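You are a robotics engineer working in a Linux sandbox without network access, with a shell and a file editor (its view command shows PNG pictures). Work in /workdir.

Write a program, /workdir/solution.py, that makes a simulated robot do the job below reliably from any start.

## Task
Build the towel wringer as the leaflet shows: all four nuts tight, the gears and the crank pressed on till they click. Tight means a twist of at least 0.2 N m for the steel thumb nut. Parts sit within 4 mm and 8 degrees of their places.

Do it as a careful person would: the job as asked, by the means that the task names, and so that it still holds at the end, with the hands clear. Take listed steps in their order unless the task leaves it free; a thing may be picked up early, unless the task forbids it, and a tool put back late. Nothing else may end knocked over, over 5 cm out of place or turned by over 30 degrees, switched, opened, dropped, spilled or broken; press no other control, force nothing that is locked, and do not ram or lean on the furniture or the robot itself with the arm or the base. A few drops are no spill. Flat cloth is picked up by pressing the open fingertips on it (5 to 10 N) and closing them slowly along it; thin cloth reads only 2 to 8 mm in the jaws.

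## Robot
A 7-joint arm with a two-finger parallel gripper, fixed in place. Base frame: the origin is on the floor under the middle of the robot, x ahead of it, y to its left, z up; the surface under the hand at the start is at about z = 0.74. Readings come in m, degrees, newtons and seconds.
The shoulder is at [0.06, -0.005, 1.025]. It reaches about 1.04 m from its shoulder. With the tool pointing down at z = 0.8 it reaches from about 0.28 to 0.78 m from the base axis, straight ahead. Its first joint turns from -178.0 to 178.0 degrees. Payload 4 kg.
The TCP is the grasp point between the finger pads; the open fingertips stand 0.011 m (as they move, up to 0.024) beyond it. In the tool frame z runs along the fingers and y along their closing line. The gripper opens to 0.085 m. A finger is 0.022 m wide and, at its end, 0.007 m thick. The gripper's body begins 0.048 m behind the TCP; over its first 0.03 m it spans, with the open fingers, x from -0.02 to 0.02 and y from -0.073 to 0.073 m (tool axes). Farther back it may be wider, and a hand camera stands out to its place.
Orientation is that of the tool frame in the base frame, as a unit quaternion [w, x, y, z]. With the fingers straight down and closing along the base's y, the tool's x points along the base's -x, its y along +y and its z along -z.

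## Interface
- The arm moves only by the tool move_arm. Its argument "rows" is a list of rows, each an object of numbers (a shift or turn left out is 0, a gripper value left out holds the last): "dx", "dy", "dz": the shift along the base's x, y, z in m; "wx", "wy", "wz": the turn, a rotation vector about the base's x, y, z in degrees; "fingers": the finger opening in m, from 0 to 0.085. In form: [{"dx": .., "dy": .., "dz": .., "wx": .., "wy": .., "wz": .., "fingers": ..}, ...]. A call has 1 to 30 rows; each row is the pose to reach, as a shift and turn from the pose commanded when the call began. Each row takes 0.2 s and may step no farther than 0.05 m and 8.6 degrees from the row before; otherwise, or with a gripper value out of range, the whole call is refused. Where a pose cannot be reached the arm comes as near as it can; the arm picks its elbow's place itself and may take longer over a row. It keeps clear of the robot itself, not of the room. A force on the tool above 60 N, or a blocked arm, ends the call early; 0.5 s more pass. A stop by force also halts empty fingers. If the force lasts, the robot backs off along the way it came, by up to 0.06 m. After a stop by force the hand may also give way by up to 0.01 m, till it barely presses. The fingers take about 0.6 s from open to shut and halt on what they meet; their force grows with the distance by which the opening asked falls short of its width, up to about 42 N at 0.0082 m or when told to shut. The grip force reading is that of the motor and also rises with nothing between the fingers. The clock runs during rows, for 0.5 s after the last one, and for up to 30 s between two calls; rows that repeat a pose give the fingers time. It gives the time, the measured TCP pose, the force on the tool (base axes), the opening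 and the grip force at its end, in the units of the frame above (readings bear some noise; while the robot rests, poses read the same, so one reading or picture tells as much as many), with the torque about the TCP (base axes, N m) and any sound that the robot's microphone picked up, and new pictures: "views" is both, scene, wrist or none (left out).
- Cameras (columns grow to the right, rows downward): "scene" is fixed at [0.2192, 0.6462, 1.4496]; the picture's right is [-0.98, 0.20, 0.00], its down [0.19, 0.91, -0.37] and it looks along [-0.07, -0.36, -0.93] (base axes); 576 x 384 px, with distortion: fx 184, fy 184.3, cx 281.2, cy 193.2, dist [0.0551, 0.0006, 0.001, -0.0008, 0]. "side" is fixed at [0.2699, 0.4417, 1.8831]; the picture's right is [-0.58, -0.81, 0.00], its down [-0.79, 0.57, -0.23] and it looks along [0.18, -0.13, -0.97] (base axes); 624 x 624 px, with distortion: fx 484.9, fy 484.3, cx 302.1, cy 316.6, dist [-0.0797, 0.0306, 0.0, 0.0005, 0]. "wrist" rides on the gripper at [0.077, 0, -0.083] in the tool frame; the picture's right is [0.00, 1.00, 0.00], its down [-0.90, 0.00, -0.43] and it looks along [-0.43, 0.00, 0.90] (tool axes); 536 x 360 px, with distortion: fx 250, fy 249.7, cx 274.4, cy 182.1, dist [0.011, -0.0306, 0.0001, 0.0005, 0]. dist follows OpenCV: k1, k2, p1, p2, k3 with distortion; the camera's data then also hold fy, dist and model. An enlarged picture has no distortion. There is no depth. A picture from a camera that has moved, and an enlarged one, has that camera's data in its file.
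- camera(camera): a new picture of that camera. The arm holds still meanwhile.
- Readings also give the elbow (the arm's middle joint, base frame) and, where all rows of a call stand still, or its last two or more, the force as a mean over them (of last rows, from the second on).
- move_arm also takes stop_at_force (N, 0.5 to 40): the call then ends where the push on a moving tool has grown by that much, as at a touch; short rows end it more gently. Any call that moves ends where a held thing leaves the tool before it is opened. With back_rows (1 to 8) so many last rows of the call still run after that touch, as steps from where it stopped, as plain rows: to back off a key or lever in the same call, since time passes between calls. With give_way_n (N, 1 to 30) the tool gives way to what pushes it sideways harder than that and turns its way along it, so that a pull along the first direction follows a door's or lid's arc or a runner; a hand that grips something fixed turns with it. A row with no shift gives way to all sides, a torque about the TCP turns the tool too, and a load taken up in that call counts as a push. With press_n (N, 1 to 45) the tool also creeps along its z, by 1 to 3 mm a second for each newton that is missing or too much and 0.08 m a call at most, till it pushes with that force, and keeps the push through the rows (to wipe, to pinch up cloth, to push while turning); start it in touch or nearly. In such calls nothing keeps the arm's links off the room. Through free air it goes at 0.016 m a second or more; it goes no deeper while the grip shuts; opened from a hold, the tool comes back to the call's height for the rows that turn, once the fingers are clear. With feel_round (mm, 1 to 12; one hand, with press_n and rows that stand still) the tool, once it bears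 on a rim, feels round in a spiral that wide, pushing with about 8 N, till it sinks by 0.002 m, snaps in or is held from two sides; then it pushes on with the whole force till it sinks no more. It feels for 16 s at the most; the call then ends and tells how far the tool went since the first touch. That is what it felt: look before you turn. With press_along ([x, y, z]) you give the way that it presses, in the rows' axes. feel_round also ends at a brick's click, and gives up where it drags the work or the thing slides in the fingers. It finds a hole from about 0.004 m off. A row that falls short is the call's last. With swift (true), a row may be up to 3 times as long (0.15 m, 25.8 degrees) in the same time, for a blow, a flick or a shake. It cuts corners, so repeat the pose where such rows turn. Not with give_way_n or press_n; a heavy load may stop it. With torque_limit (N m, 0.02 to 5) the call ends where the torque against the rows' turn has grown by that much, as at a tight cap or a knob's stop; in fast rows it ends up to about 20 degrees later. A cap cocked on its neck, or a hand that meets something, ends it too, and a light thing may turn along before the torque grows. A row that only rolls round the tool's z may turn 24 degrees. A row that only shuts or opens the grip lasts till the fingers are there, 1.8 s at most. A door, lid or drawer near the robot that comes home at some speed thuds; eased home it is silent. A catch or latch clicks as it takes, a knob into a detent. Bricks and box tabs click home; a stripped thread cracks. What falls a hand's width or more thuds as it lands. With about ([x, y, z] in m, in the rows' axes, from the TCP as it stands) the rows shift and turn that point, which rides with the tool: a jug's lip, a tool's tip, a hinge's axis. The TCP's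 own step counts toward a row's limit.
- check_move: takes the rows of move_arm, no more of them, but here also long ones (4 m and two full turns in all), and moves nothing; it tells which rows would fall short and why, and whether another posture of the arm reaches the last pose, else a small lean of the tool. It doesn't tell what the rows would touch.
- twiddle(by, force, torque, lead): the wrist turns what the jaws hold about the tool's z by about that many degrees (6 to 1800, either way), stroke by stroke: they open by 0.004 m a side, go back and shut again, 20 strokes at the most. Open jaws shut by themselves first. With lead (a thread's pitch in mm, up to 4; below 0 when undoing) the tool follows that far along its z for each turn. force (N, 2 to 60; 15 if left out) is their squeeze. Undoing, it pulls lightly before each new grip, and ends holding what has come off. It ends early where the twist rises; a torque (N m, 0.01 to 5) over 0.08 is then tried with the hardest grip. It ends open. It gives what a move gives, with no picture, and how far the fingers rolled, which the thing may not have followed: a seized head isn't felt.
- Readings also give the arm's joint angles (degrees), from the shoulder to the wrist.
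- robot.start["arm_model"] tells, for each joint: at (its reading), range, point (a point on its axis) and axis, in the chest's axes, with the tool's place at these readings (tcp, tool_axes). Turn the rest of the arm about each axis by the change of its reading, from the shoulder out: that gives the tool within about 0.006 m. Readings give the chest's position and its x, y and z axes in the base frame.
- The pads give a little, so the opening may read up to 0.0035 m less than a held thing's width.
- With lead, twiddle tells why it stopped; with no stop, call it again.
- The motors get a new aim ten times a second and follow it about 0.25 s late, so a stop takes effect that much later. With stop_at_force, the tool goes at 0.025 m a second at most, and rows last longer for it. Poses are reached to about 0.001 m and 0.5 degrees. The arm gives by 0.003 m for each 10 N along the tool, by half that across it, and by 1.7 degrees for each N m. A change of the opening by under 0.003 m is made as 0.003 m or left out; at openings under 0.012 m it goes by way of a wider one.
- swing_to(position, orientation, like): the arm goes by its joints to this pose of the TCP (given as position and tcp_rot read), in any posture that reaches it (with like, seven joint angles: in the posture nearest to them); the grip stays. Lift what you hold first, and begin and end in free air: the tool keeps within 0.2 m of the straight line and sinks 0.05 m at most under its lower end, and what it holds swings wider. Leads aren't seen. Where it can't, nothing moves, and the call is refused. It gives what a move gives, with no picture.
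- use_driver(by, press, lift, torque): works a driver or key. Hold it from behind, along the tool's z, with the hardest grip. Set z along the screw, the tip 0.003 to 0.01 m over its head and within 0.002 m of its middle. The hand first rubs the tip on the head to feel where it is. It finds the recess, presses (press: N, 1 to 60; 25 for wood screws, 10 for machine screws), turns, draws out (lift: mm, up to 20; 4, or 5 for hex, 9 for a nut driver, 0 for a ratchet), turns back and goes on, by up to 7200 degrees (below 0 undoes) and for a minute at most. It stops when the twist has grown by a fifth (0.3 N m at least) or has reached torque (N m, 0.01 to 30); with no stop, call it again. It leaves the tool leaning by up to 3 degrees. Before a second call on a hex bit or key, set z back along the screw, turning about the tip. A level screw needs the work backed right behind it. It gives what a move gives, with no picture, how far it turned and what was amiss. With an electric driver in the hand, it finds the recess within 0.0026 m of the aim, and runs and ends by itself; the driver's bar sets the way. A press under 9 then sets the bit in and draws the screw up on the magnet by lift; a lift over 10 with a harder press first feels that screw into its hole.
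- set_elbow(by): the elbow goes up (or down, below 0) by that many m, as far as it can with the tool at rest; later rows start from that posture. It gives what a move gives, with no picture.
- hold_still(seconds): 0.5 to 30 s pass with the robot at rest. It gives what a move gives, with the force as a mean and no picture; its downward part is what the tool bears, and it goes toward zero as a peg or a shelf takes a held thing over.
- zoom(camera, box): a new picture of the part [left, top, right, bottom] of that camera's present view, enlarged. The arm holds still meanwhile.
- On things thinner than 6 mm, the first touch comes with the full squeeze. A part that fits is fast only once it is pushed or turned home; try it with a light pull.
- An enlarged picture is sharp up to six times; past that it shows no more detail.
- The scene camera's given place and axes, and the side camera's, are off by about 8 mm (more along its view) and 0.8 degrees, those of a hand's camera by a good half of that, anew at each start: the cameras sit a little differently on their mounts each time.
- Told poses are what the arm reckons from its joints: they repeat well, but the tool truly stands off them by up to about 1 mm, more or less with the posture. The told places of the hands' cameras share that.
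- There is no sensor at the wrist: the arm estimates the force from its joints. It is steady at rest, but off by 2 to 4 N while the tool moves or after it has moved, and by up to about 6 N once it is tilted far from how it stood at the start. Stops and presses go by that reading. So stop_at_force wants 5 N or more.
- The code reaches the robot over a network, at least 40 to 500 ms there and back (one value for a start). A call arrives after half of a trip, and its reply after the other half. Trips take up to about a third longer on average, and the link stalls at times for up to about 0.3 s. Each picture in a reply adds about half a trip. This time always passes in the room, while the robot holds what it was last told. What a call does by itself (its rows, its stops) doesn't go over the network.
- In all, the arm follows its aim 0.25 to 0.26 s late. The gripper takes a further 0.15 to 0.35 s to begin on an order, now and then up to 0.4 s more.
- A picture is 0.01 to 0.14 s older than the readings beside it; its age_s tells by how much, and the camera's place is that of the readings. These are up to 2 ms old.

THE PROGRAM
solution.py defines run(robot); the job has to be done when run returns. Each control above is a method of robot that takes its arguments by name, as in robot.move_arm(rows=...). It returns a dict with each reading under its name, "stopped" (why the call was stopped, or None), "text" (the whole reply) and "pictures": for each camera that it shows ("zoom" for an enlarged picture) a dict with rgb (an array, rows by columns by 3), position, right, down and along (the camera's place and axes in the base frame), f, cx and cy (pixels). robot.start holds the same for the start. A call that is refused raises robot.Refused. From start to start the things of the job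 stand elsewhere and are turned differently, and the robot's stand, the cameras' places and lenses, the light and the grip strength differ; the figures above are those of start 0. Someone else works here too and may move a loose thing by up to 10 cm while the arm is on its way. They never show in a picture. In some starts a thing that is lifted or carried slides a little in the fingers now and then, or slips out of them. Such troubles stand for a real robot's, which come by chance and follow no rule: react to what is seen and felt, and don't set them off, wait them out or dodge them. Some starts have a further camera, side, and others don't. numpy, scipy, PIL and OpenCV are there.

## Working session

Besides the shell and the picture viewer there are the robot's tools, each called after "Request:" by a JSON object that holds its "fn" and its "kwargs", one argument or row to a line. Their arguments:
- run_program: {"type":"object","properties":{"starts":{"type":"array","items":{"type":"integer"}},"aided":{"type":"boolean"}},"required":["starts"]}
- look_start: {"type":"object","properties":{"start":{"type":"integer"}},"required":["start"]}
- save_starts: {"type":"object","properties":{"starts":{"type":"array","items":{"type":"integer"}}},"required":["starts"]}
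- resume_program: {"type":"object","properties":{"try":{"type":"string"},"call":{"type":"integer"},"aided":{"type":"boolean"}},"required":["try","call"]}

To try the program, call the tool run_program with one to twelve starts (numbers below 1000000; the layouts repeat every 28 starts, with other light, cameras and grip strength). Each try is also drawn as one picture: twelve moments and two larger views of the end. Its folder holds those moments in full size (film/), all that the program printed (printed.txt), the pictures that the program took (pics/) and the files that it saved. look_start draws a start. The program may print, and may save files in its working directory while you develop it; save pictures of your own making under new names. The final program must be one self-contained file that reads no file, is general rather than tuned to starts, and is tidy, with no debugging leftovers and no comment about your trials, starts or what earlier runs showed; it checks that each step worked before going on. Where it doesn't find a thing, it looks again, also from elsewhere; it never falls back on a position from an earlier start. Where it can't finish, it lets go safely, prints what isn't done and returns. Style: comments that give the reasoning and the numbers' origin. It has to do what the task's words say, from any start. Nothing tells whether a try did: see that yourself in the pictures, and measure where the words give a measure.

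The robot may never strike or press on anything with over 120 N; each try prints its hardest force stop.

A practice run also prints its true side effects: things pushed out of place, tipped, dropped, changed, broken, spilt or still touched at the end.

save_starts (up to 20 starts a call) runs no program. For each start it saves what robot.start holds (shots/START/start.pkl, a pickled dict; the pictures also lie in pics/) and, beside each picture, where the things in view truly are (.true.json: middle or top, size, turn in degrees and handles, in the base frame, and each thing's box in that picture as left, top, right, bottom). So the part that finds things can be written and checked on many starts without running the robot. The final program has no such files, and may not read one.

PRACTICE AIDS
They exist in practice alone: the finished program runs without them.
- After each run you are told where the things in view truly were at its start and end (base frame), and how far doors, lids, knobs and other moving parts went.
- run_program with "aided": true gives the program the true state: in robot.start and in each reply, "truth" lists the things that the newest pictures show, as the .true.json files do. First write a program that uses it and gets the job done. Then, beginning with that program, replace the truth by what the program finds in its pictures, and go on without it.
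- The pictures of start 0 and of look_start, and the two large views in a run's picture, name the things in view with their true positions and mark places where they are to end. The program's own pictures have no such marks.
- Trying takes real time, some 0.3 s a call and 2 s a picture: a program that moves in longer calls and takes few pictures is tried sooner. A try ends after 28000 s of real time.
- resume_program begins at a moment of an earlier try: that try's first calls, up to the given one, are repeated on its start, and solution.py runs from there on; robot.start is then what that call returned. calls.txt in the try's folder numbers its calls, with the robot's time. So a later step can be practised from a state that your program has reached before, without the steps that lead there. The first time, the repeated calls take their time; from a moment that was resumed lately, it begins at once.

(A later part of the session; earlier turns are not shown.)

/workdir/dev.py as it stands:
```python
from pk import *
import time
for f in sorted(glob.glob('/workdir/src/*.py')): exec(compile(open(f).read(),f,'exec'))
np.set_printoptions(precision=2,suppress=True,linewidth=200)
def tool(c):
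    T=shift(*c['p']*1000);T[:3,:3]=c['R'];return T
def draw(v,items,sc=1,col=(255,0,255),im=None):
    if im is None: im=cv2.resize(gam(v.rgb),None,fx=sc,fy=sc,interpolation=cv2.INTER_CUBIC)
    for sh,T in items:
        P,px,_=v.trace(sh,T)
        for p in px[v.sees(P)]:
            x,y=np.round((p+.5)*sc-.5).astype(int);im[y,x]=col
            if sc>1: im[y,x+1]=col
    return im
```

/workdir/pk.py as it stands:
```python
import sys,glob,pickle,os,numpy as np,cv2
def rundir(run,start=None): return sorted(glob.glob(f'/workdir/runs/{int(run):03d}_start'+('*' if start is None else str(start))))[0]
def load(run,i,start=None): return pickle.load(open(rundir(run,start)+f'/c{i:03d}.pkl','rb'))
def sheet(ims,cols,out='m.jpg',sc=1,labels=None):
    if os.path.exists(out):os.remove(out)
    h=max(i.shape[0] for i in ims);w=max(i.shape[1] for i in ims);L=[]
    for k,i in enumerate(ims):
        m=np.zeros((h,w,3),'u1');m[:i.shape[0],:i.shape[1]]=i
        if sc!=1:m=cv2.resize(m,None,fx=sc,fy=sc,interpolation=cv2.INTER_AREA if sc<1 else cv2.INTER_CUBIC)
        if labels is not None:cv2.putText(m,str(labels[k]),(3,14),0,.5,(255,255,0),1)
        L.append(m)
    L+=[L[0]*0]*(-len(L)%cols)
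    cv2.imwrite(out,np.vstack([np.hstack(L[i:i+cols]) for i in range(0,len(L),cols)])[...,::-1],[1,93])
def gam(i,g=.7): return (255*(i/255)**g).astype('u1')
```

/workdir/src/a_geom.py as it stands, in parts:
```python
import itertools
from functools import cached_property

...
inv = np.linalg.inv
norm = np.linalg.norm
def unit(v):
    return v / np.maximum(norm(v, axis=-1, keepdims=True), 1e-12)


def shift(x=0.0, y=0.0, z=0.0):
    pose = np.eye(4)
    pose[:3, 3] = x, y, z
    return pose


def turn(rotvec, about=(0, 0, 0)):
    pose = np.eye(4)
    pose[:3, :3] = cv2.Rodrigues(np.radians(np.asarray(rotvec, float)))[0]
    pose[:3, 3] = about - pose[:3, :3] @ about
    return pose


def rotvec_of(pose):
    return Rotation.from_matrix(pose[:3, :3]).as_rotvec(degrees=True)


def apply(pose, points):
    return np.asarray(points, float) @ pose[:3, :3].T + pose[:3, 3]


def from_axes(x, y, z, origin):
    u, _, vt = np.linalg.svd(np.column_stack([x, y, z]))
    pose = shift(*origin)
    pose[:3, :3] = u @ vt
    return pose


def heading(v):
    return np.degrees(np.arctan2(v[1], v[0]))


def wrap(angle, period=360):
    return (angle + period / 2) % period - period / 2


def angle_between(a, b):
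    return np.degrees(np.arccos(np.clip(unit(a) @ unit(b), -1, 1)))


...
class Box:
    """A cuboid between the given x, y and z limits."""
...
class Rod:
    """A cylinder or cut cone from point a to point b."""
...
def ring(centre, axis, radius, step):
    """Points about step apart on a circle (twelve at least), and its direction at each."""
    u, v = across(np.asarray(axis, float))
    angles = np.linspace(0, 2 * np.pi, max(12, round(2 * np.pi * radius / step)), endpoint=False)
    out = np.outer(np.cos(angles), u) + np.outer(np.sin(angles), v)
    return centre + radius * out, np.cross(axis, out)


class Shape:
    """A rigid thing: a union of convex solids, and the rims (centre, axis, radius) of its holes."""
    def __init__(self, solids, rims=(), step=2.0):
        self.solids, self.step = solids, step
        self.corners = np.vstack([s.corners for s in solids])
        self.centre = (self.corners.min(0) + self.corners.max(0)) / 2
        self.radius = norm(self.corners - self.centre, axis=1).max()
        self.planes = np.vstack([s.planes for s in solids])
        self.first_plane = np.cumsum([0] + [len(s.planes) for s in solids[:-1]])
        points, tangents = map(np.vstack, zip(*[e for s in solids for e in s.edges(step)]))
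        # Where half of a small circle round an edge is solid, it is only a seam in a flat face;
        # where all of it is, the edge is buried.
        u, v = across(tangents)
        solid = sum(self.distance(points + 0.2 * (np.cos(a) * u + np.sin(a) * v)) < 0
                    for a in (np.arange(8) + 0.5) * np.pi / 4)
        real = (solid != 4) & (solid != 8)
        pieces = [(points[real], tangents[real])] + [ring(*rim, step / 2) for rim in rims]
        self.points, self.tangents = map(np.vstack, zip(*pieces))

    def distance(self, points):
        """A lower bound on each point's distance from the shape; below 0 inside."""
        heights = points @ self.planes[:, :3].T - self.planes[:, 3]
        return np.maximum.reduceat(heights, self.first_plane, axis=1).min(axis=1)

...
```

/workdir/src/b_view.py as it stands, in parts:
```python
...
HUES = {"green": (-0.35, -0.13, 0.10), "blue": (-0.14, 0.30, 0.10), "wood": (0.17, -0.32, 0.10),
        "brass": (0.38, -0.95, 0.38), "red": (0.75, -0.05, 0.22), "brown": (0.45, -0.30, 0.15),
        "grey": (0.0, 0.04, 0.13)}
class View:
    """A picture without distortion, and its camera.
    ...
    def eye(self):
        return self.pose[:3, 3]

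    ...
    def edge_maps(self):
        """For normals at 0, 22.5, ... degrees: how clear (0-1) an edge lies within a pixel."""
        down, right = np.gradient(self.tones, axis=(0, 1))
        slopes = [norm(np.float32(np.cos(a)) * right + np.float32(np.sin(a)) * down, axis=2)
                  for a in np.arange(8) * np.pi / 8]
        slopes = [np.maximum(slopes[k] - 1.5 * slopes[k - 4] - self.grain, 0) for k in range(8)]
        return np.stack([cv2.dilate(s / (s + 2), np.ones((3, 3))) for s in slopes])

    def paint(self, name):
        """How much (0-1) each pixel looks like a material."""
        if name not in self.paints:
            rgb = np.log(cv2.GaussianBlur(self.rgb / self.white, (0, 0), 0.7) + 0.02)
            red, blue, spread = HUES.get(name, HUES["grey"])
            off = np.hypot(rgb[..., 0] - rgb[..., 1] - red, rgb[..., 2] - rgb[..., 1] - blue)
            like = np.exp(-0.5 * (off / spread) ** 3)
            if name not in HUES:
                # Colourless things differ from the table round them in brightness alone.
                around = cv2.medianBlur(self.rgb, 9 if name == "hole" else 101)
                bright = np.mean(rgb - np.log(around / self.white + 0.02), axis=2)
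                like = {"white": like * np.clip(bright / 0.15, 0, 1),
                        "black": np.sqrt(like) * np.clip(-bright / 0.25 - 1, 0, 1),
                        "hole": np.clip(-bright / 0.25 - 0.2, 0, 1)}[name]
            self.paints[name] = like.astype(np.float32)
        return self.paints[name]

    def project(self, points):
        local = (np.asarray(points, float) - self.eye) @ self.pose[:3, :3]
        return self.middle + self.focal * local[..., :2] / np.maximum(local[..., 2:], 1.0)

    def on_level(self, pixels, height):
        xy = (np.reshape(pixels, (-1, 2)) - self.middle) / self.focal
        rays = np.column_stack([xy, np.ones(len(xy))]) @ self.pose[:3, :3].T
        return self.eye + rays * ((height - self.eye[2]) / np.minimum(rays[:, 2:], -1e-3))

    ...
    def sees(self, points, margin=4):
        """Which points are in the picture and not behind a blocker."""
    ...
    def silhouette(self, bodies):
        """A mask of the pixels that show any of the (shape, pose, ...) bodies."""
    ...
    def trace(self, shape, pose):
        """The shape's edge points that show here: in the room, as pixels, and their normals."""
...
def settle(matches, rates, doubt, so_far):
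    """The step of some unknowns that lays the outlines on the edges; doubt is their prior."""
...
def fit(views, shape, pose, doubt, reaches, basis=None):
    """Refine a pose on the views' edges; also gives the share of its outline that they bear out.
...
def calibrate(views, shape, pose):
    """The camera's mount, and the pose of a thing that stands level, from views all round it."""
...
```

```bash
cd /workdir && python -c "
from pk import *
ids=[(5,40),(5,43),(5,46),(5,49),(5,26),(5,27),(5,35),(5,29),(5,31)]
sheet([gam(load(*i)['rgb'],.55) for i in ids],3,labels=[(i,load(*i)['width']) for i in ids])
c=load(5,40);print({k:v for k,v in c.items() if k not in('rgb','truth')})
s=pickle.load(open('shots/3/start.pkl','rb'));print({k:v for k,v in s.items() if k not in('pictures','text')})
"
```

```text
{'position': array([ 0.5271, -0.0995,  1.0838]), 'right': array([-0.0013, -1.    ,  0.0012]), 'down': array([-0.9016,  0.0017,  0.4326]), 'along': array([-4.326e-01, -5.000e-04, -9.016e-01]), 'f': 250.0, 'cx': 274.4, 'cy': 182.1, 'fy': 249.7, 'dist': array([ 0.011 , -0.0306,  0.0001,  0.0005,  0.    ]), 'model': 'radial', 'age_s': 0.034, 'p': array([ 0.4504, -0.1   ,  0.9995]), 'R': array([[ 9.999960e-01, -1.999996e-03, -1.999996e-03],
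       [-1.999996e-03, -9.999980e-01,  1.999996e-06],
       [-1.999996e-03,  1.999996e-06, -9.999980e-01]]), 'width': 0.0853, 'tag': 'fing', 'q': [-24.1, 16.3, -12.5, 96.7, 3.8, 67.5, 10.6]}
{'stopped': None, 'time_s': 0.0, 'position': [0.458, -0.0383, 1.0975], 'tcp_rot': [0.001, -0.001, 1.0, 0.0], 'wrist_force': [0.0, 0.0, 0.0], 'torque': [0.0, 0.0, 0.0], 'width': 0.0852, 'grasp_force': 0.0, 'joint angles': [122.5, -42.9, 77.6, 85.1, 42.8, 102.0, 141.8], 'elbow': [0.2199, -0.232, 1.337], 'chest position': [-0.0002, -0.0001, 1.0247], 'chest axes': [[1.0, 0.0002, 0.0], [-0.0002, 1.0, 0.0], [0.0, 0.0, 1.0]], 'arm_model': {'at': [122.48, -42.87, 77.64, 85.1, 42.83, 101.95, 141.82], 'range': [[-175.0, 175.0], [-126.0, 126.0], [-175.0, 175.0], [2.0, 145.0], [-175.0, 175.0], [-117.0, 117.0], [-175.0, 175.0]], 'point': [[0.06, 0.0, -0.1284], [0.0645, 0.0029, 0.0], [0.1468, -0.1144, 0.1542], [0.22, -0.232, 0.3126], [0.3765, -0.1027, 0.3602], [0.4578, -0.0384, 0.3822], [0.4579, -0.0383, 0.2147]], 'axis': [[0.0, 0.0, 1.0], [-0.8436, -0.537, 0.0], [-0.3653, 0.5739, -0.733], [-0.5651, 0.489, 0.6645], [-0.7682, -0.6055, -0.2077], [-0.6189, 0.7855, -0.0007], [-0.001, 0.0001, 1.0]], 'slides': [False, False, False, False, False, False, False], 'tcp': [0.458, -0.0383, 0.0727], 'tool_axes': [[-1.0, -0.001, -0.001], [-0.001, 1.0, -0.0001], [0.001, -0.0001, -1.0]]}}
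```

View /workdir/m.jpg

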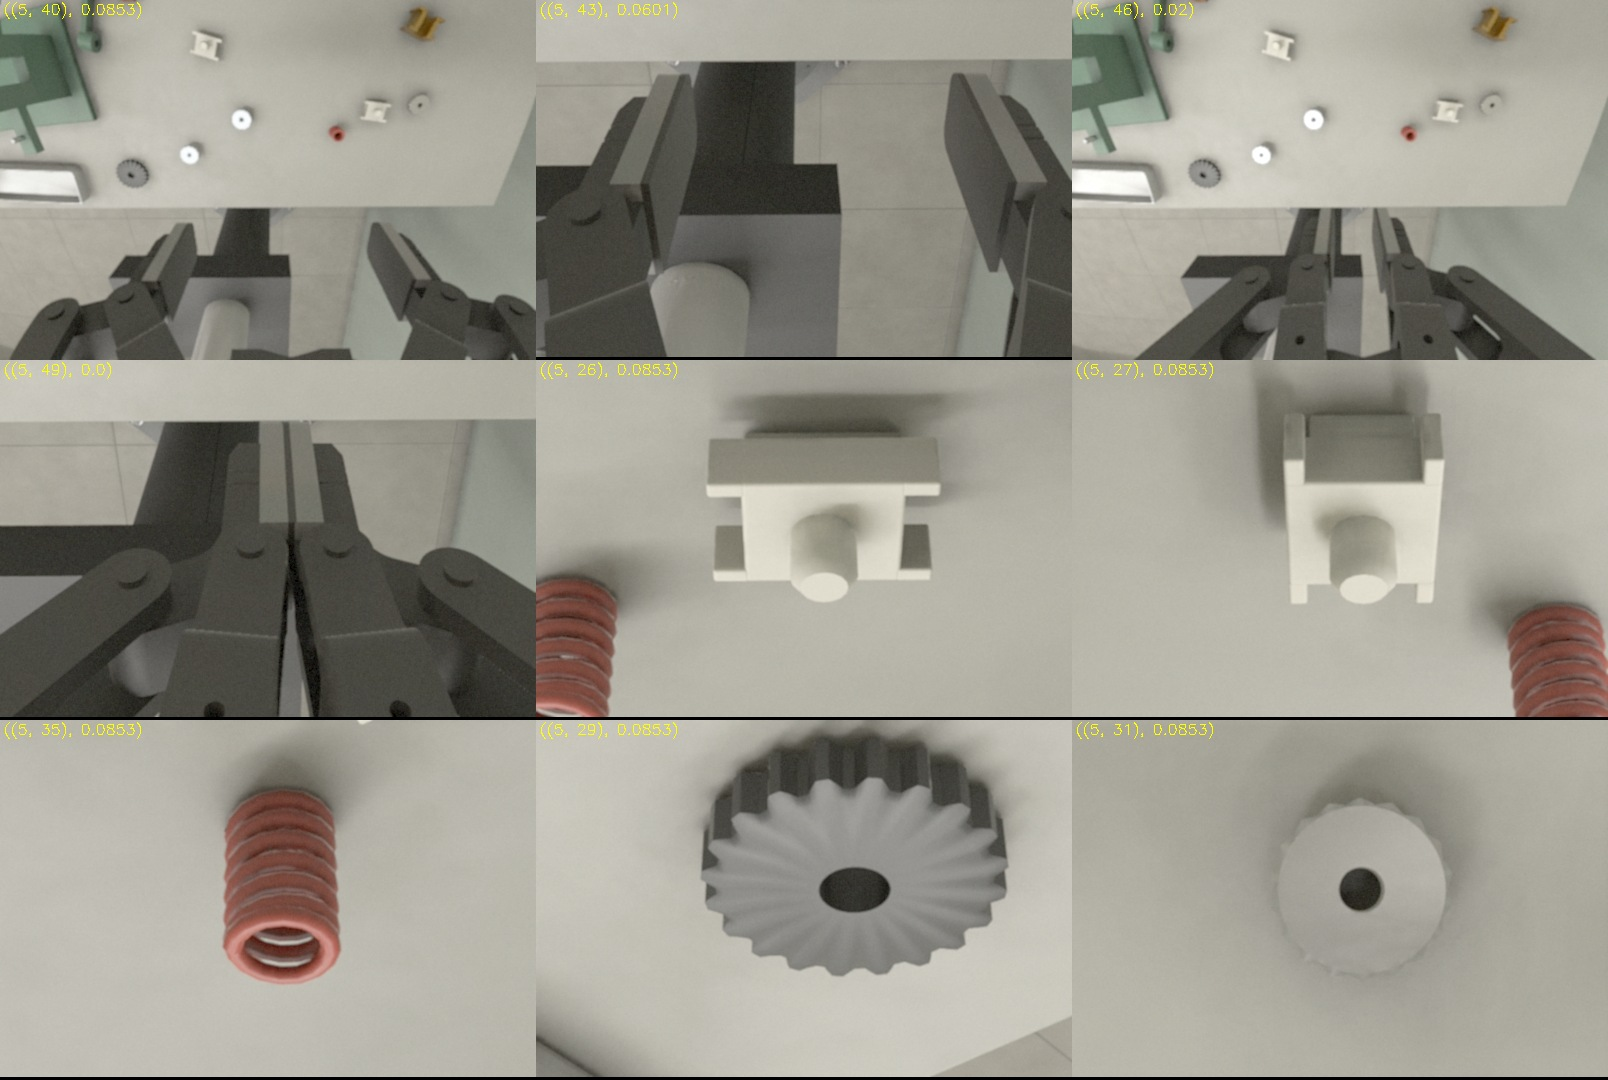

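```bash
cd /workdir && cat > src/c_parts.py <<'E'


# ---------------------------------------------------------------------------------------------
# The kit. Sizes were measured by fitting these shapes to enlarged pictures from several sides.
# ---------------------------------------------------------------------------------------------

SIDES = (1, -1)
CORNERS = tuple(itertools.product(SIDES, SIDES))


def slab(half_x, half_y, bottom, top):
    return Box((-half_x, half_x), (-half_y, half_y), (bottom, top))


def mirrored(xs, ys, zs):
    """A box and those of its mirror images in x and y that differ from it."""
    spans = {(tuple(sorted(s * np.array(xs))), tuple(sorted(t * np.array(ys)))) for s, t in CORNERS}
    return [Box(x, y, zs) for x, y in sorted(spans)]


def lathe(*profile, at=(0, 0)):
    """A turned piece with the given (z, radius) profile."""
    return [Rod((*at, a[0]), (*at, b[0]), a[1], b[1])
            for a, b in zip(profile, profile[1:]) if a[0] != b[0]]


def holes(places, radius, *heights):
    return [((*place, z), Z, radius) for place in places for z in heights]


class Kind:
    """What is known of one kind of thing.

    body maps materials to the solids by which it is sought; the first one leads the search.
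    details are further solids. period is the turn about its z that leaves it unchanged (0 if it
    is round). It is laid out turned by laid, with its lowest point raised over the table; tipped
    lists the other turns in which it can come to rest.
    """

    def __init__(self, name, count, body, details=(), rims=(), period=180, step=1.5,
                 laid=(0 * Z,), raised=0, tipped=(), skin=None):
        self.name, self.count, self.period = name, count, period
        solids = [solid for group in body.values() for solid in group]
        self.shape = Shape(solids + list(details), rims, step)
        self.rough = Shape(solids, rims, self.shape.radius / 7)
        self.skin = skin or {name: self.inside(group) for name, group in body.items()}
        self.anchor = np.mean(next(iter(self.skin.values())), axis=0)
        self.laid = [self.resting(turn(rotvec), raised) for rotvec in laid]
        self.rests = [self.resting(turn(rotvec), 0) for rotvec in (*laid, *tipped)]

    @staticmethod
    def inside(solids):
        shape = Shape(solids, step=100)
        points = np.random.default_rng(0).uniform(shape.corners.min(0), shape.corners.max(0),
                                                  (1500, 3))
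        return points[shape.distance(points) < -0.5][:30]

    def resting(self, pose, height):
        return shift(z=height - apply(pose, self.shape.corners)[:, 2].min()) @ pose


UPRIGHT_X, STUD_Y, PEG_Y = 100, 28, 66.1
STUDS = [(s * UPRIGHT_X, t * STUD_Y) for s, t in CORNERS]
PEGS = [(s * UPRIGHT_X, t * PEG_Y) for s, t in CORNERS]

FRAME = Kind(
    "frame", 1, step=4,
    body={"green": [slab(125, 70, 0, 10.3), *mirrored((92.2, 107.8), (-35.6, 35.6), (1, 64.3)),
                    *mirrored((92.2, 107.8), (12.8, 35.6), (64.3, 152.5)),
                    *mirrored((92.2, 107.8), (35.6, 84.7), (84, 94.3))]},
    details=[*mirrored((82.8, 85.6), (-32, 32), (1, 14.3)),
             *mirrored((24.6, 82.8), (29.2, 32), (1, 14.3)),
             *[rod for at in STUDS for rod in
               lathe((152.5, 6), (180, 6), (180, 2.9), (200.5, 2.9), (202, 2), at=at)],
             *[rod for at in PEGS for rod in lathe((94.3, 2.8), (106, 2.8), (108, 1.6), at=at)]])
PAN = Kind(
    "drip pan", 1, step=2, tipped=(180 * X, 90 * X),
    body={"grey": [slab(76, 23, 0, 1.6), *mirrored((-76, 76), (25.8, 27), (1.6, 21.5)),
                   *mirrored((78.8, 80), (-23, 23), (1.6, 21.5))]})
BLOCK = Kind(
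    "bearing block", 2, step=1, tipped=(90 * X, 90 * Y, 180 * X),
    body={"brass": [slab(11.35, 11.85, 0, 11.7), *mirrored((-11.35, 11.35), (6.7, 11.85), (11.7, 26)),
                    *mirrored((8.7, 11.35), (11.85, 16.9), (0, 26))]})
LOWER_ROLLER = Kind(
    "lower roller", 1, period=0, step=2, laid=(90 * Y,), raised=6,
    body={"white": lathe((-86, 22), (86, 22))},
    details=[*lathe((-113.5, 5.9), (-88, 5.9), (-88, 20), (-86, 22)),
             *lathe((86, 22), (88, 20), (88, 5.9), (113.5, 5.9), (113.5, 5), (127.5, 5),
                    (127.5, 4), (142.5, 4), (143.5, 3))])
UPPER_ROLLER = Kind(
    "upper roller", 1, period=0, step=2, laid=(90 * Y,), raised=6,
    body={"blue": lathe((-86, 22), (86, 22))},
    details=[*[rod for s in SIDES for rod in lathe(*[(s * z, r) for z, r in (
                 (86, 22), (88, 20), (88, 15), (90.3, 15), (90.3, 11.7), (109, 11.7), (109, 5.9),
                 (113.5, 5.9))])],
             *lathe((113.5, 5), (123.5, 5), (124.5, 4))])
BOARD = Kind(
    "feed board", 2, step=2, raised=18.3, body={"wood": [slab(113, 22, 0, 8)]},
    rims=holes([(s * UPRIGHT_X, 0) for s in SIDES], 3.8, 0, 8))
SADDLE = Kind(
    "pressure saddle", 2, step=1, tipped=(90 * X, 90 * Y, 143 * X, 128 * Y, 180 * X),
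    body={"white": [slab(11.4, 11.9, 4.7, 13.8), *mirrored((8.7, 11.4), (11.9, 16.9), (4.7, 13.8)),
                    *lathe((13.8, 4.9), (22, 4.9))]},
    details=[*mirrored((-8.6, 8.6), (8, 11.8), (0, 4.7)), *lathe((22, 4.9), (24, 3.5))])
SPRING = Kind(
    "spring", 2, period=0, step=1, tipped=(90 * Y,),
    body={"red": lathe((1, 8.7), (25, 8.7))}, rims=holes([(0, 0)], 5.4, 1, 25))
BRIDGE = Kind(
    "bridge", 1, step=2, raised=18.3, rims=holes(STUDS, 3.9, 0, 8),
    body={"green": [slab(86.3, 16, 0, 8), *mirrored((86.3, 114), (-39.9, 39.9), (0, 8))]})
NUT = Kind(
    "thumb nut", 4, period=0, step=1, tipped=(90 * Y,),
    body={"grey": lathe((0, 12.4), (14.6, 12.4))}, rims=holes([(0, 0)], 3.2, 0, 14.6),
    skin={"hole": np.array([14 * Z]), "grey": ring(14 * Z, Z, 8, np.inf)[0]})
GEAR = Kind(
    "gear", 2, period=0, body={"black": lathe((0, 22.6), (10, 22.6))},
    rims=holes([(0, 0)], 5.3, 0, 10))
CRANK = Kind(
    "crank", 1, period=360, laid=(90 * X, -90 * X, 0 * X), rims=holes([(0, 0)], 4.1, 0, 16),
    body={"brown": lathe((13, 9), (45, 9.4), at=(61, 0)),
          "green": [*lathe((0, 11), (16, 11)), Box((8, 61), (-7, 7), (0, 7))]},
    details=[*lathe((0, 7), (7, 7), (7, 6), (13, 9), at=(61, 0)),
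             *lathe((45, 9.4), (56, 5.9), at=(61, 0))])

# An A3 sheet that leans back by 30 degrees, ruled into three rows.
LEAFLET = Kind(
    "leaflet", 1, period=360, step=10, laid=(60 * X,),
    body={"print": [Box((-210, 210), (0, 297), (-1.5, 0)), Box((-203, 203), (8, 94), (0, 0.2)),
                    Box((-203, 203), (181, 267), (0, 0.2))]})

# The large ones come first, as each find hides its pixels from the later searches.
KINDS = (FRAME, LEAFLET, BRIDGE, UPPER_ROLLER, LOWER_ROLLER, BOARD, CRANK, GEAR, BLOCK, SPRING,
         PAN, SADDLE, NUT)


def scan(view, kind, rest, free):
    """Likely poses, with their scores, of a kind that lies as rest does, in the free pixels."""
    anchor = apply(rest, kind.anchor)
    scale = view.scale(view.on_level(view.middle, anchor[2])[0])
    material, points = next(iter(kind.skin.items()))
    girth = max(0.3, 0.3 * scale * np.median(np.std(points, axis=0)))
    like = cv2.GaussianBlur(view.paint(material) * free, (0, 0), girth)
    edgy = cv2.GaussianBlur(view.edge_maps.max(0) * free, (0, 0), 0.4 * scale * kind.shape.radius)
    stride = 2 if len(points) > 1 else 1
    spots = view.on_level(
        stride * np.argwhere(((like > 0.45) & (edgy > 0.08))[::stride, ::stride])[:, ::-1],
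        anchor[2])
    spots = spots[norm(spots - SHOULDER, axis=1) < 1200]
    # What is hidden or outside the picture counts neither for nor much against a pose.
    layers = [np.where(free, layer, 0.2) for layer in view.edge_maps]
    layers += [np.where(free, view.paint(name), 0.3) for name in kind.skin]
    layers = np.pad(np.float32(layers), ((0, 0), (1, 1), (1, 1)), constant_values=0.25)
    period = kind.period if abs(rest[2, 2]) > 0.99 else 360
    yaws = np.arange(0, max(period, 1), np.degrees(2.5 / (scale * kind.shape.radius)))
    found = []
    # Within a tile the outline is seen from much the same side.
    tiles = (spots[:, :2] // 150) @ (1, 100)
    for tile in (spots[tiles == key] for key in np.unique(tiles)):
        moves = np.float32((tile - tile.mean(0)) @ view.pose[:3, :3]).T[:, :, None]

        def gather(points, layer):
            x, y, z = moves + np.float32((points - view.eye) @ view.pose[:3, :3]).T[:, None]
            column, row = (
                (along / z * np.float32(focal) + np.float32(middle + 1.5)).clip(0, int(size) + 1)
                .astype(np.int32) for along, focal, middle, size
                in zip((x, y), view.focal, view.middle, view.size))
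            return layers.take((np.int32(layer) * layers.shape[1] + row) * layers.shape[2]
                               + column).mean(1)

        for yaw in yaws:
            pose = shift(*tile.mean(0)) @ turn(yaw * Z) @ shift(*-anchor) @ rest
            points, _, normals = view.trace(kind.rough, pose)
            some = slice(None, None, len(points) // 70 + 1)
            score = gather(points[some], np.round(heading(normals[some].T) / 22.5) % 8)
            for layer, skin in enumerate(kind.skin.values(), 8):
                score *= gather(apply(pose, skin), layer) ** (1 / len(kind.skin))
            found += [(score[k], tile[k], yaw)
                      for k in np.argsort(-score)[:max(3, 200 // len(yaws))] if score[k] > 0.08]
    peaks = []
    for score, spot, yaw in sorted(found, key=lambda item: -item[0]):
        if all(norm(spot - other) > 15 or abs(wrap(yaw - turned, period or 1)) > 40
               for _, other, turned in peaks):
            peaks.append((score, spot, yaw))
            if len(peaks) == kind.count + 3:
                break
    return [(score, shift(*spot) @ turn(yaw * Z) @ shift(*-anchor) @ rest)
            for score, spot, yaw in peaks]


def likeness(views, kind, pose):
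    """How well (0-1) the colours at a pose suit the kind."""
    shares = []
    for name, skin in kind.skin.items():
        values = []
        for view in views:
            points = apply(pose, skin)
            column, row = view.project(points[view.sees(points)]).round().astype(int).T
            values += list(view.paint(name)[row, column])
        shares.append(np.mean(values) if values else 0.3)
    return np.prod(shares) ** (1 / len(shares))
E
cat > src/d_arm.py <<'E'


# ---------------------------------------------------------------------------------------------
# The arm and the hand.
# ---------------------------------------------------------------------------------------------

# The lengths follow from robot.start["arm_model"]; the limits are its ranges less a reserve.
SHOULDER = np.array([60.0, 0.0, 1025.0])
UPPER_ARM, FOREARM, WRIST_TO_TCP = 420.8, 314.3, 309.5
JOINT_LIMITS = np.array([170, 120, 170, 140, 160, 112, 160])
STRAIGHTEST_ELBOW = 12

# The hand camera's nominal pose in the tool frame, for choosing where to look from.
CAMERA = from_axes(Y, (-0.903, 0, -0.429), (-0.429, 0, 0.903), (77, 0, -83))
FINGERS_DOWN = turn(180 * X)
WIDE_OPEN = 85


class Trouble(Exception):
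    """A step did not work out; the message tells what was seen or felt."""


def fingertip(opening):
    """How far the fingertips stand beyond the TCP: they swing on links 57 mm long."""
    return 24 - 57.15 * (0.9945 - np.sqrt(1 - ((opening / 2 - 6) / 57.15) ** 2))


@lru_cache(maxsize=None)
def finger_shape(opening):
    tip, half = fingertip(opening), opening / 2
    return Shape([*mirrored((-11, 11), (half, half + 7.5), (tip - 38, tip)),
                  *mirrored((-8, 8), (half + 7, half + 15), (tip - 38, tip - 6)),
                  *mirrored((-14, 14), (half + 1, half + 32), (tip - 64, tip - 36)),
                  slab(20, 62 + 0.13 * opening, -110, tip - 59)], step=5)


# The gripper's base, the wrist, and the camera housings on it.
WRIST_SHAPE = Shape([*lathe((-90, 39), (-135, 39), (-135, 48), (-360, 48)),
                     Box((38, 100), (-13, 13), (-130, -80)), Box((38, 80), (-47, 47), (-176, -137)),
                     Box((-54, -38), (-17, 17), (-136, -99))], step=10)


def tool_pose(joints):
    pose = shift(*SHOULDER)
    for angle, axis, link in zip(joints, (Z, Y, -Z, Y, -Z, Y, -Z),
                                 (0, UPPER_ARM, 0, FOREARM, 0, WRIST_TO_TCP, 0)):
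        pose = pose @ turn(angle * axis) @ shift(z=link)
    return pose @ turn(180 * Z)


def posture(pose, bend=1):
    """Joint angles for a tool pose, elbow up and wrist bent to the side bend; None if none."""
    wrist = pose[:3, 3] - WRIST_TO_TCP * pose[:3, 2] - SHOULDER
    cos = (wrist @ wrist - UPPER_ARM ** 2 - FOREARM ** 2) / (2 * UPPER_ARM * FOREARM)
    if abs(cos) > np.cos(np.radians(STRAIGHTEST_ELBOW)):
        return None
    bearing, elbow = heading(wrist), np.degrees(np.arccos(cos))
    shoulder = (heading((wrist[2], norm(wrist[:2])))
                - heading((UPPER_ARM + FOREARM * cos, FOREARM * np.sqrt(1 - cos ** 2))))
    rest = (turn(bearing * Z) @ turn((shoulder + elbow) * Y))[:3, :3].T @ pose[:3, :3]
    joints = np.array([bearing, shoulder, 0, elbow, -heading(bend * rest[:, 2]),
                       bend * angle_between(rest[:, 2], Z), heading(bend * rest[2])])
    return joints if np.all(np.abs(joints) <= JOINT_LIMITS) else None


def strain(joints):
    """How awkward a posture is: near a limit, with a stretched elbow or a straight wrist."""
    return (np.sum((joints / JOINT_LIMITS) ** 6) + max(0, 1.6 - joints[3] / 25)
            + max(0, 3 - abs(joints[5]) / 8))


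def between(start, end, step, turn_step=8.0):
    """Poses evenly spaced on the straight way after start, up to end."""
    move, rotvec = end[:3, 3] - start[:3, 3], rotvec_of(end @ inv(start))
    count = max(1, int(np.ceil(max(norm(move) / step, norm(rotvec) / turn_step))))
    return [shift(*move * k / count) @ turn(rotvec * k / count, start[:3, 3]) @ start
            for k in range(1, count + 1)]


class Arm:
    """The robot's calls, in mm and poses.

    Rows count from the pose last commanded, which the arm only reaches to about 1 mm; so that
    pose is kept in aim, and taken from the readings only where the robot has set it itself.
    """

    def __init__(self, robot):
        self.robot, self.reply = robot, robot.start
        self.aim = self.pose

    @property
    def pose(self):
        pose = shift(*1000 * np.array(self.reply["position"]))
        pose[:3, :3] = Rotation.from_quat(np.roll(self.reply["tcp_rot"], -1)).as_matrix()
        return pose

    @property
    def joints(self):
        return np.array(self.reply["joint angles"])

    @property
    def opening(self):
        return 1000 * self.reply["width"]

    @property
    def force(self):
        return np.array(self.reply.get("mean force", self.reply["wrist_force"]))

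    def call(self, name, **arguments):
        """Make a call that moves the arm; gives why it was stopped, or None."""
        try:
            self.reply = getattr(self.robot, name)(**arguments)
        except self.robot.Refused as refusal:
            raise Trouble(f"{name} was refused: {refusal}") from None
        self.aim = self.pose
        return self.reply["stopped"]

    def follow(self, poses, opening=None, **options):
        for first in range(0, len(poses), 30):
            part, rows = poses[first:first + 30], []
            for pose in part:
                values = np.r_[(pose - self.aim)[:3, 3] / 1000, rotvec_of(pose @ inv(self.aim))]
                rows.append(dict(zip(("dx", "dy", "dz", "wx", "wy", "wz"), values.tolist())))
                if opening is not None:
                    rows[-1]["fingers"] = float(min(opening, WIDE_OPEN)) / 1000
            if self.call("move_arm", rows=rows, **options):
                break
            if set(options) <= {"stop_at_force", "torque_limit"}:
                self.aim = part[-1]
        return self.reply["stopped"]

    def move(self, pose, step=30, turn_step=8.0, **options):
        """Go straight to a pose, step mm a row; the last row is doubled to let the arm settle."""
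        return self.follow(between(self.aim, pose, step, turn_step) + [pose], **options)

    def grip(self, opening):
        self.follow([self.aim], opening)

    def swing(self, joints):
        pose = tool_pose(joints)
        quaternion = np.roll(Rotation.from_matrix(pose[:3, :3]).as_quat(), 1)
        return self.call("swing_to", position=(pose[:3, 3] / 1000).tolist(),
                         orientation=quaternion.tolist(), like=joints.tolist())
E
python - <<'E'
s=open('/workdir/src/a_geom.py').read()
s=s.replace("import cached_property","import cached_property, lru_cache")
open('/workdir/src/a_geom.py','w').write(s)
s=open('/workdir/src/b_view.py').read()
s=s.replace('''            if name not in HUES:
''','''            if name == "print":
                like = np.clip(cv2.blur(self.edge_maps.max(0), (31, 31)) * 3 - 0.3, 0, 1)
            elif name not in HUES:
''').replace('''9 if name == "hole" else 101)''','''2 * int(self.focal[0] / 45) + 1 if name == "hole" else 151)''')
open('/workdir/src/b_view.py','w').write(s)
E
cat > t.py <<'E'
from dev import *
for s in (3,5,6,7,10,14,15,22):
    C=[pickle.load(open(f,'rb')) for f in sorted(glob.glob(rundir(9,s)+'/c*.pkl'))]
    C=[c for c in C if c['tag']=='survey']
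    white=np.median(C[2]['rgb'][60:240].reshape(-1,3),0)
    V=[View(c,np.eye(4),white) for c in C]
    for v,c in zip(V,C):v.blockers=[(finger_shape(85),tool(c),8)]
    t=time.time();v=V[1]
    R=scan(v,FRAME,shift(z=740),~v.silhouette(v.blockers));t1=time.time()
    T,sc=fit(V[:3],FRAME.shape,R[0][1],(10,10,5,.03,.03,5),(12,8,6,4))
    print(s,np.array([r[0] for r in R]),R[0][1][:3,3],T[:3,3],heading(T[:,0]),sc,[(t['centre'],t['yaw']) for t in C[1]['truth'] if 'frame' in t['name']],t1-t,time.time()-t1)
    print(C[0]['q'],posture(tool(C[0])),(tool_pose(C[3]['q'])-tool(C[3]))[:3,3])
E
python t.py
```

```text
3 [0.61 0.4  0.37 0.35] [ 653.19 -238.24  740.  ] [ 652.87 -235.27  745.26] 148.21103040063676 0.44801644596797624 [([0.662, -0.239, 0.841], 148.0)] 1.1280333995819092 0.1983339786529541
[18.7, -5.1, 0.7, 117.6, -0.3, 32.5, 0.5] [ 18.21  -5.08   0.   117.7   -0.34  32.37   0.35] [-6.55  4.13 -0.75]
5 [0.5  0.33 0.28 0.27] [395.35 478.   740.  ] [395.84 477.63 740.85] 104.47421950037179 0.5160055415961774 [([0.397, 0.479, 0.841], -75.0)] 1.2421655654907227 0.20052599906921387
[89.0, -5.2, -5.1, 117.6, -1.2, 32.5, 1.5] [ 94.99  -5.29   0.   117.75   0.45  32.45  -0.45] [-5.25 -5.08 -0.48]
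6 [0.58 0.35 0.34 0.28] [375.25 549.87 740.  ] [373.69 550.88 738.27] 43.84415646917206 0.534497690441012 [([0.374, 0.548, 0.841], -136.0)] 1.204268217086792 0.18934965133666992
[90.9, -4.9, -8.3, 117.2, -2.1, 33.0, 2.6] [100.21  -5.05   0.   117.35   0.05  33.01   0.3 ] [-4.69 -5.37 -1.03]
7 [0.58 0.33 0.31 0.3 ] [612.88 182.69 740.  ] [613.66 183.96 736.83] 137.91967874793818 0.4625716786619634 [([0.618, 0.182, 0.841], 138.0)] 1.109464406967163 0.24322795867919922
[53.8, -5.0, -3.8, 117.3, -0.7, 32.8, 0.7] [ 58.26  -5.15   0.   117.55   0.43  32.63  -0.58] [-7.   -0.5  -0.19]
10 [0.52 0.46 0.34 0.34] [584.76 276.65 740.  ] [578.7  280.01 753.03] -0.32512014057942507 0.49607314206504555 [([0.585, 0.282, 0.841], -1.0)] 1.2111940383911133 0.20335650444030762
[66.6, -5.0, -1.4, 117.5, -0.4, 32.7, 0.2] [ 68.38  -5.03   0.   117.6    0.15  32.5   -0.54] [-7.37 -2.11 -0.35]
14 [0.51 0.48 0.3  0.3 ] [562.   225.85 740.  ] [565.69 227.46 735.89] 0.5844755251066077 0.4601647834065616 [([0.565, 0.224, 0.841], 1.0)] 0.9469048976898193 0.18971705436706543
[58.1, -5.0, -5.0, 117.4, -1.7, 32.7, 2.0] [ 63.81  -5.04   0.   117.48  -0.38  32.79   0.49] [-7.5  -1.11 -0.36]
15 [0.46 0.29 0.29 0.26] [350.9  428.23 740.  ] [347.11 428.17 740.77] 135.02029130621503 0.510001397064648 [([0.346, 0.431, 0.841], -45.0)] 1.0575361251831055 0.19735336303710938
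[95.8, -5.2, -0.4, 117.8, -0.1, 32.3, 0.1] [ 96.56  -5.23   0.   117.9    0.2   32.21  -0.4 ] [-5.87 -5.66 -0.96]
22 [0.58 0.31 0.3  0.29] [612.4  238.67 740.  ] [615.15 238.55 734.69] 97.69795504412407 0.5233351072928949 [([0.616, 0.237, 0.841], -82.0)] 1.1523213386535645 0.20714378356933594
[57.9, -4.9, -4.6, 117.3, -1.1, 32.9, 1.3] [ 63.23  -5.08   0.   117.52   0.36  32.67  -0.39] [-7.33 -1.61 -0.86]
```

```bash
cd /workdir && df -h . | tail -1; ls -la runs/009_start3/pics | head -8; cat runs/009_start3/calls.txt | cut -c1-200 | head; cat > src/e_scene.py <<'E'


# ---------------------------------------------------------------------------------------------
# What stands where, and the ways between.
# ---------------------------------------------------------------------------------------------

class Thing:
    def __init__(self, kind, pose):
        self.kind, self.pose = kind, pose
        self.seat = None        # its pose in the frame's axes, once it is built in

    @property
    def centre(self):
        return apply(self.pose, self.kind.shape.centre)

    @property
    def body(self):
        return self.kind.shape, self.pose


def gap(bodies, others, enough=30.0):
    """The least distance between two lists of (shape, pose), up to enough."""
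    for first, second in itertools.product(bodies, others):
        apart = norm(apply(first[1], first[0].centre) - apply(second[1], second[0].centre))
        if apart < first[0].radius + second[0].radius + max(enough, 0):
            for (shape, pose), (other, other_pose) in ((first, second), (second, first)):
                points = apply(inv(pose) @ other_pose, other.feelers)
                near = np.all(np.abs(points - shape.centre) < shape.half + max(enough, 0), axis=1)
                if near.any():
                    enough = min(enough, shape.distance(points[near]).min())
    return enough


def lowest(bodies):
    return min(apply(pose, shape.corners)[:, 2].min() for shape, pose in bodies)


def hand_bodies(pose, opening):
    return [(finger_shape(round(opening)), pose), (WRIST_SHAPE, pose)]


def around_shoulder(bearing, radius, height):
    return apply(turn(bearing * Z), (radius, 0, height)) + SHOULDER * (1, 1, 0)


def looking(eye, target, roll=0):
    """The tool pose for a look from eye at target; unrolled, the camera is on the far side."""
    along = unit(target - eye)
    right = unit(np.cross(np.cross(along, np.cross(eye - SHOULDER, Z)), along))
    return from_axes(right, np.cross(along, right), along, eye) @ turn(roll * Z) @ inv(CAMERA)


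class Scene:
    def __init__(self):
        self.table = 740.0
        self.things = []
        self.fixtures = []      # (shape, pose) of racks and of the leaflet's prop

    def of(self, kind):
        return [thing for thing in self.things if thing.kind is kind]

    def bodies(self, *left_out):
        return [thing.body for thing in self.things if thing not in left_out] + self.fixtures
E
python - <<'E'
s=open('/workdir/src/a_geom.py').read()
s=s.replace("""        self.radius = norm(self.corners""","""        self.half = self.corners.max(0) - self.centre
        self.radius = norm(self.corners""")
s=s.replace("""        self.points, self.tangents = map(np.vstack, zip(*pieces))
""","""        self.points, self.tangents = map(np.vstack, zip(*pieces))
        self.feelers = np.vstack([self.corners, points[real][::max(1, int(4 / step))]])
""")
open('/workdir/src/a_geom.py','w').write(s)
E
cat > devhead.py <<'E'


# ---- development only ----
import pickle, time, traceback
np.set_printoptions(precision=2,suppress=True,linewidth=220)
LOG=open('log.txt','w')
def log(*a): print(*a,file=LOG,flush=True)
SKIP=('stopped','text','time_s','position','tcp_rot','wrist_force','torque','width','grasp_force','elbow','chest position','chest axes','truth','pictures',"joints allow a turn about the tool's z of",'arm_model','joint angles')
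class Rec:
    def __init__(s,r): s.r=r;s.start=r.start;s.Refused=r.Refused;s.n=0;s.meta=[];s.last=r.start;s.t0=time.time()
    def __getattr__(s,name):
        def f(**kw):
            s.n+=1;k={a:(len(b) if a=='rows' else np.round(b,2).tolist() if isinstance(b,(list,float)) else b) for a,b in kw.items() if a not in('position','orientation','camera','box')}
            try: r=getattr(s.r,name)(**kw)
            except s.Refused as e: log('  #%d'%s.n,name,k,'REFUSED',e);raise
            if name in('camera','zoom'):
                c={a:b for a,b in list(r['pictures'].values())[0].items() if a!='rgb'}
                c.update(p=np.array(s.last['position']),R=Rotation.from_quat(np.roll(s.last['tcp_rot'],-1)).as_matrix(),width=s.last['width'],truth=r.get('truth'),call=s.n,name=name)
                s.meta.append(c);pickle.dump(s.meta,open('meta.pkl','wb'));log('  #%d'%s.n,name,'pic',len(s.meta)-1)
            else:
                s.last=r
                log('  #%d'%s.n,name,k,'t',r['time_s'],np.array(r['position'])*1e3,'F',r['wrist_force'],'w %.1f'%(r['width']*1e3),r['grasp_force'],'q',np.round(r['joint angles']).astype(int).tolist(),r['stopped'] or '',{a:b for a,b in r.items() if a not in SKIP} or '')
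            return r
        return f
E
cat > body.py <<'E'
def run(robot):
    robot=Rec(robot);arm=Arm(robot)
    white=np.median(robot.start['pictures']['wrist']['rgb'][60:240].reshape(-1,3),0)
    def view(z=None):
        p=robot.camera(camera='wrist')['pictures']['wrist'] if z is None else robot.zoom(camera='wrist',box=z)['pictures']['zoom']
        v=View(p,np.eye(4),white);v.blockers=[(finger_shape(85),arm.pose,8)];return v
    def go(T):
        q=posture(T)
        if q is None: log('infeasible');return False
        try: arm.swing(q)
        except Trouble: return False
        return True
    sv=lambda b,r=430,tilt=35,z=1070:shift(*around_shoulder(b,r,z))@turn(b*Z)@turn(-tilt*Y)@FINGERS_DOWN
    for b in (25,-10,60,-45,95):
        go(sv(b));arm.grip(85);v=view()
        R=scan(v,FRAME,shift(z=740),~v.silhouette(v.blockers));log(b,[round(float(r[0]),2) for r in R])
        if R and R[0][0]>.42:break
    F=R[0][1];c=F[:3,3]+100*Z;b=heading(c-SHOULDER);r=norm((c-SHOULDER)[:2]);V=[]
    for db,rr,z,roll in ((26,r-90,1140,0),(0,max(400,r-220),1140,0),(-26,r-90,1140,0),(0,r-80,1170,80),(0,r-30,1180,0),(0,r-80,1170,-80)):
        if go(looking(around_shoulder(b+db,rr,z),c,roll)):V.append(view([80,40,470,300]))
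    m,F=calibrate(V,FRAME.shape,F);log('mount',m[:3,3],rotvec_of(m),'F',F[:3,3],heading(F[:,0]))
    for db in (44,22,0,-22,-44,-66):
        go(sv(b+db));view()
    for db in (-20,0,20):
        go(sv(b+db,r+40,30,1090));view()
E
cat > mk.sh <<'E'
cd /workdir; cat src/*.py devhead.py body.py > solution.py
E
sh mk.sh
```

```text
/dev/vda        252G  1.8G   80G   3% /
total 4300
drwxr-xr-x 2 agent agent   4096 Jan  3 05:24 .
drwxr-xr-x 4 agent agent   4096 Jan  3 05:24 ..
-rw-r--r-- 1 agent agent    275 Jan  1  1970 000_scene.json
-rw-r--r-- 1 agent agent 271103 Jan  1  1970 000_scene.png
-rw-r--r-- 1 agent agent    272 Jan  1  1970 000_side.json
-rw-r--r-- 1 agent agent 501524 Jan  1  1970 000_side.png
-rw-r--r-- 1 agent agent    270 Jan  1  1970 000_wrist.json
1 8.0 s swing_to
2 8.3 s camera
3 10.6 s move_arm
4 10.9 s camera
5 13.2 s move_arm
6 13.5 s camera
7 14.0 s zoom
8 14.5 s zoom
9 15.1 s zoom
10 15.6 s zoom
```

Request:
{"fn": "run_program", "kwargs": {
  "starts": [0,17,3],
  "aided": true
}}

```text
start 0: the program crashed; ended at 39 s after 15 calls; force stops 0; side effects: none; picture: runs/010_start0/film.png
truly, at the start (base frame, m): wringer frame middle [0.519, 0.271, 0.841], turned -86.0 degrees; drip pan middle [0.367, 0.27, 0.751], turned -93.0 degrees; bearing block middle [0.7, 0.202, 0.753], turned -109.0 degrees; pressure saddle middle [0.469, -0.231, 0.752], turned -8.0 degrees; coil spring middle [0.813, 0.032, 0.753], turned -100.0 degrees; bearing block middle [0.567, -0.268, 0.753], turned 157.0 degrees; pressure saddle middle [0.545, -0.018, 0.752], turned -16.0 degrees; coil spring middle [0.44, -0.183, 0.753], turned 49.0 degrees; lower roller middle [0.4, 0.602, 0.768], turned 167.0 degrees; upper roller middle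 [0.48, 0.591, 0.768], turned 166.0 degrees; feed board middle [0.581, 0.591, 0.762], turned -93.0 degrees; feed board middle [0.657, 0.587, 0.762], turned -93.0 degrees; bridge middle [0.665, -0.05, 0.762], turned -90.0 degrees; steel thumb nut middle [0.46, -0.055, 0.747], turned 31.0 degrees; steel thumb nut middle [0.724, 0.028, 0.747], turned 6.0 degrees; steel thumb nut middle [0.411, 0.021, 0.747], turned 117.0 degrees
truly, at the end (base frame, m): wringer frame middle [0.519, 0.271, 0.841], turned -86.0 degrees; drip pan middle [0.367, 0.27, 0.751], turned -93.0 degrees; bearing block middle [0.7, 0.202, 0.753], turned -109.0 degrees; pressure saddle middle [0.469, -0.231, 0.752], turned -8.0 degrees; coil spring middle [0.813, 0.032, 0.753], turned -100.0 degrees; bearing block middle [0.567, -0.268, 0.753], turned 157.0 degrees; pressure saddle middle [0.545, -0.018, 0.752], turned -16.0 degrees; coil spring middle [0.44, -0.183, 0.753], turned 49.0 degrees; lower roller middle [0.4, 0.602, 0.768], turned 167.0 degrees; upper roller middle [0.48, 0.591, 0.768], turned 166.0 degrees; feed board middle [0.581, 0.591, 0.762], turned -93.0 degrees; feed board middle [0.657, 0.587, 0.762], turned -93.0 degrees; bridge middle [0.665, -0.05, 0.762], turned -90.0 degrees; steel thumb nut middle [0.46, -0.055, 0.747], turned 31.0 degrees; steel thumb nut middle [0.724, 0.028, 0.747], turned 6.0 degrees; steel thumb nut middle [0.411, 0.021, 0.747], turned 117.0 degrees
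Traceback (most recent call last):
  File "solution.py", line 854, in run
    F=R[0][1];c=F[:3,3]+100*Z;b=heading(c-SHOULDER);r=norm((c-SHOULDER)[:2]);V=[]
      ~^^^
IndexError: list index out of range

start 17: the program crashed; ended at 37 s after 15 calls; force stops 0; side effects: none; picture: runs/010_start17/film.png
truly, at the start (base frame, m): wringer frame middle [0.525, 0.079, 0.841], turned -95.0 degrees; drip pan middle [0.349, 0.085, 0.751], turned -78.0 degrees; bearing block middle [0.32, -0.231, 0.753], turned 39.0 degrees; pressure saddle middle [0.662, 0.046, 0.752], turned -91.0 degrees; coil spring middle [0.384, -0.05, 0.753], turned 128.0 degrees; bearing block middle [0.409, -0.16, 0.753], turned 96.0 degrees; pressure saddle middle [0.518, -0.107, 0.752], turned 75.0 degrees; coil spring middle [0.709, -0.182, 0.753], turned -152.0 degrees; lower roller middle [0.376, 0.4, 0.768], turned -171.0 degrees; upper roller middle [0.454, 0.421, 0.768], turned -172.0 degrees; feed board middle [0.59, 0.341, 0.762], turned -84.0 degrees; feed board middle [0.665, 0.349, 0.762], turned -84.0 degrees; bridge middle [0.615, -0.25, 0.762], turned -90.0 degrees; steel thumb nut middle [0.668, -0.09, 0.747], turned 127.0 degrees; steel thumb nut middle [0.325, -0.326, 0.747], turned -164.0 degrees; steel thumb nut middle [0.376, -0.358, 0.747], turned -41.0 degrees
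truly, at the end (base frame, m): wringer frame middle [0.525, 0.079, 0.841], turned -95.0 degrees; drip pan middle [0.349, 0.085, 0.751], turned -78.0 degrees; bearing block middle [0.32, -0.231, 0.753], turned 39.0 degrees; pressure saddle middle [0.662, 0.046, 0.752], turned -91.0 degrees; coil spring middle [0.384, -0.05, 0.753], turned 128.0 degrees; bearing block middle [0.409, -0.16, 0.753], turned 96.0 degrees; pressure saddle middle [0.518, -0.107, 0.752], turned 75.0 degrees; coil spring middle [0.709, -0.182, 0.753], turned -152.0 degrees; lower roller middle [0.376, 0.4, 0.768], turned -171.0 degrees; upper roller middle [0.454, 0.421, 0.768], turned -172.0 degrees; feed board middle [0.59, 0.341, 0.762], turned -84.0 degrees; feed board middle [0.665, 0.349, 0.762], turned -84.0 degrees; bridge middle [0.615, -0.25, 0.762], turned -90.0 degrees; steel thumb nut middle [0.668, -0.09, 0.747], turned 127.0 degrees; steel thumb nut middle [0.325, -0.326, 0.747], turned -164.0 degrees; steel thumb nut middle [0.376, -0.358, 0.747], turned -41.0 degrees
Traceback (most recent call last):
  File "solution.py", line 854, in run
    F=R[0][1];c=F[:3,3]+100*Z;b=heading(c-SHOULDER);r=norm((c-SHOULDER)[:2]);V=[]
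      ~^^^
IndexError: list index out of range

start 3: the program ran to its end; ended at 81 s after 34 calls; force stops 0; side effects: none; picture: runs/010_start3/film.png
truly, at the start (base frame, m): wringer frame middle [0.662, -0.239, 0.841], turned 148.0 degrees; drip pan middle [0.444, -0.145, 0.751], turned 63.0 degrees; bearing block middle [0.657, -0.472, 0.753], turned 62.0 degrees; pressure saddle middle [0.478, -0.356, 0.752], turned 35.0 degrees; coil spring middle [0.268, -0.53, 0.753], turned 114.0 degrees; bearing block middle [0.417, -0.392, 0.753], turned 55.0 degrees; pressure saddle middle [0.356, -0.268, 0.752], turned -144.0 degrees; coil spring middle [0.614, -0.435, 0.753], turned 0.0 degrees; lower roller middle [0.698, 0.117, 0.768], turned 135.0 degrees; upper roller middle [0.761, 0.067, 0.768], turned 135.0 degrees; feed board middle [0.89, -0.04, 0.762], turned -111.0 degrees; feed board middle [0.961, -0.066, 0.762], turned -111.0 degrees; bridge middle [0.47, -0.535, 0.762], turned -116.0 degrees; steel thumb nut middle [0.305, -0.468, 0.747], turned 179.0 degrees; steel thumb nut middle [0.455, -0.264, 0.747], turned 103.0 degrees; steel thumb nut middle [0.318, -0.689, 0.747], turned 121.0 degrees
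truly, at the end (base frame, m): wringer frame middle [0.662, -0.239, 0.841], turned 148.0 degrees; drip pan middle [0.444, -0.145, 0.751], turned 63.0 degrees; bearing block middle [0.657, -0.472, 0.753], turned 62.0 degrees; pressure saddle middle [0.478, -0.356, 0.752], turned 35.0 degrees; coil spring middle [0.268, -0.53, 0.753], turned 114.0 degrees; bearing block middle [0.417, -0.392, 0.753], turned 55.0 degrees; pressure saddle middle [0.356, -0.268, 0.752], turned -144.0 degrees; coil spring middle [0.614, -0.435, 0.753], turned 0.0 degrees; lower roller middle [0.698, 0.117, 0.768], turned 135.0 degrees; upper roller middle [0.761, 0.067, 0.768], turned 135.0 degrees; feed board middle [0.89, -0.04, 0.762], turned -111.0 degrees; feed board middle [0.961, -0.066, 0.762], turned -111.0 degrees; bridge middle [0.47, -0.535, 0.762], turned -116.0 degrees; steel thumb nut middle [0.305, -0.468, 0.747], turned 179.0 degrees; steel thumb nut middle [0.455, -0.264, 0.747], turned 103.0 degrees; steel thumb nut middle [0.318, -0.689, 0.747], turned 121.0 degrees
```

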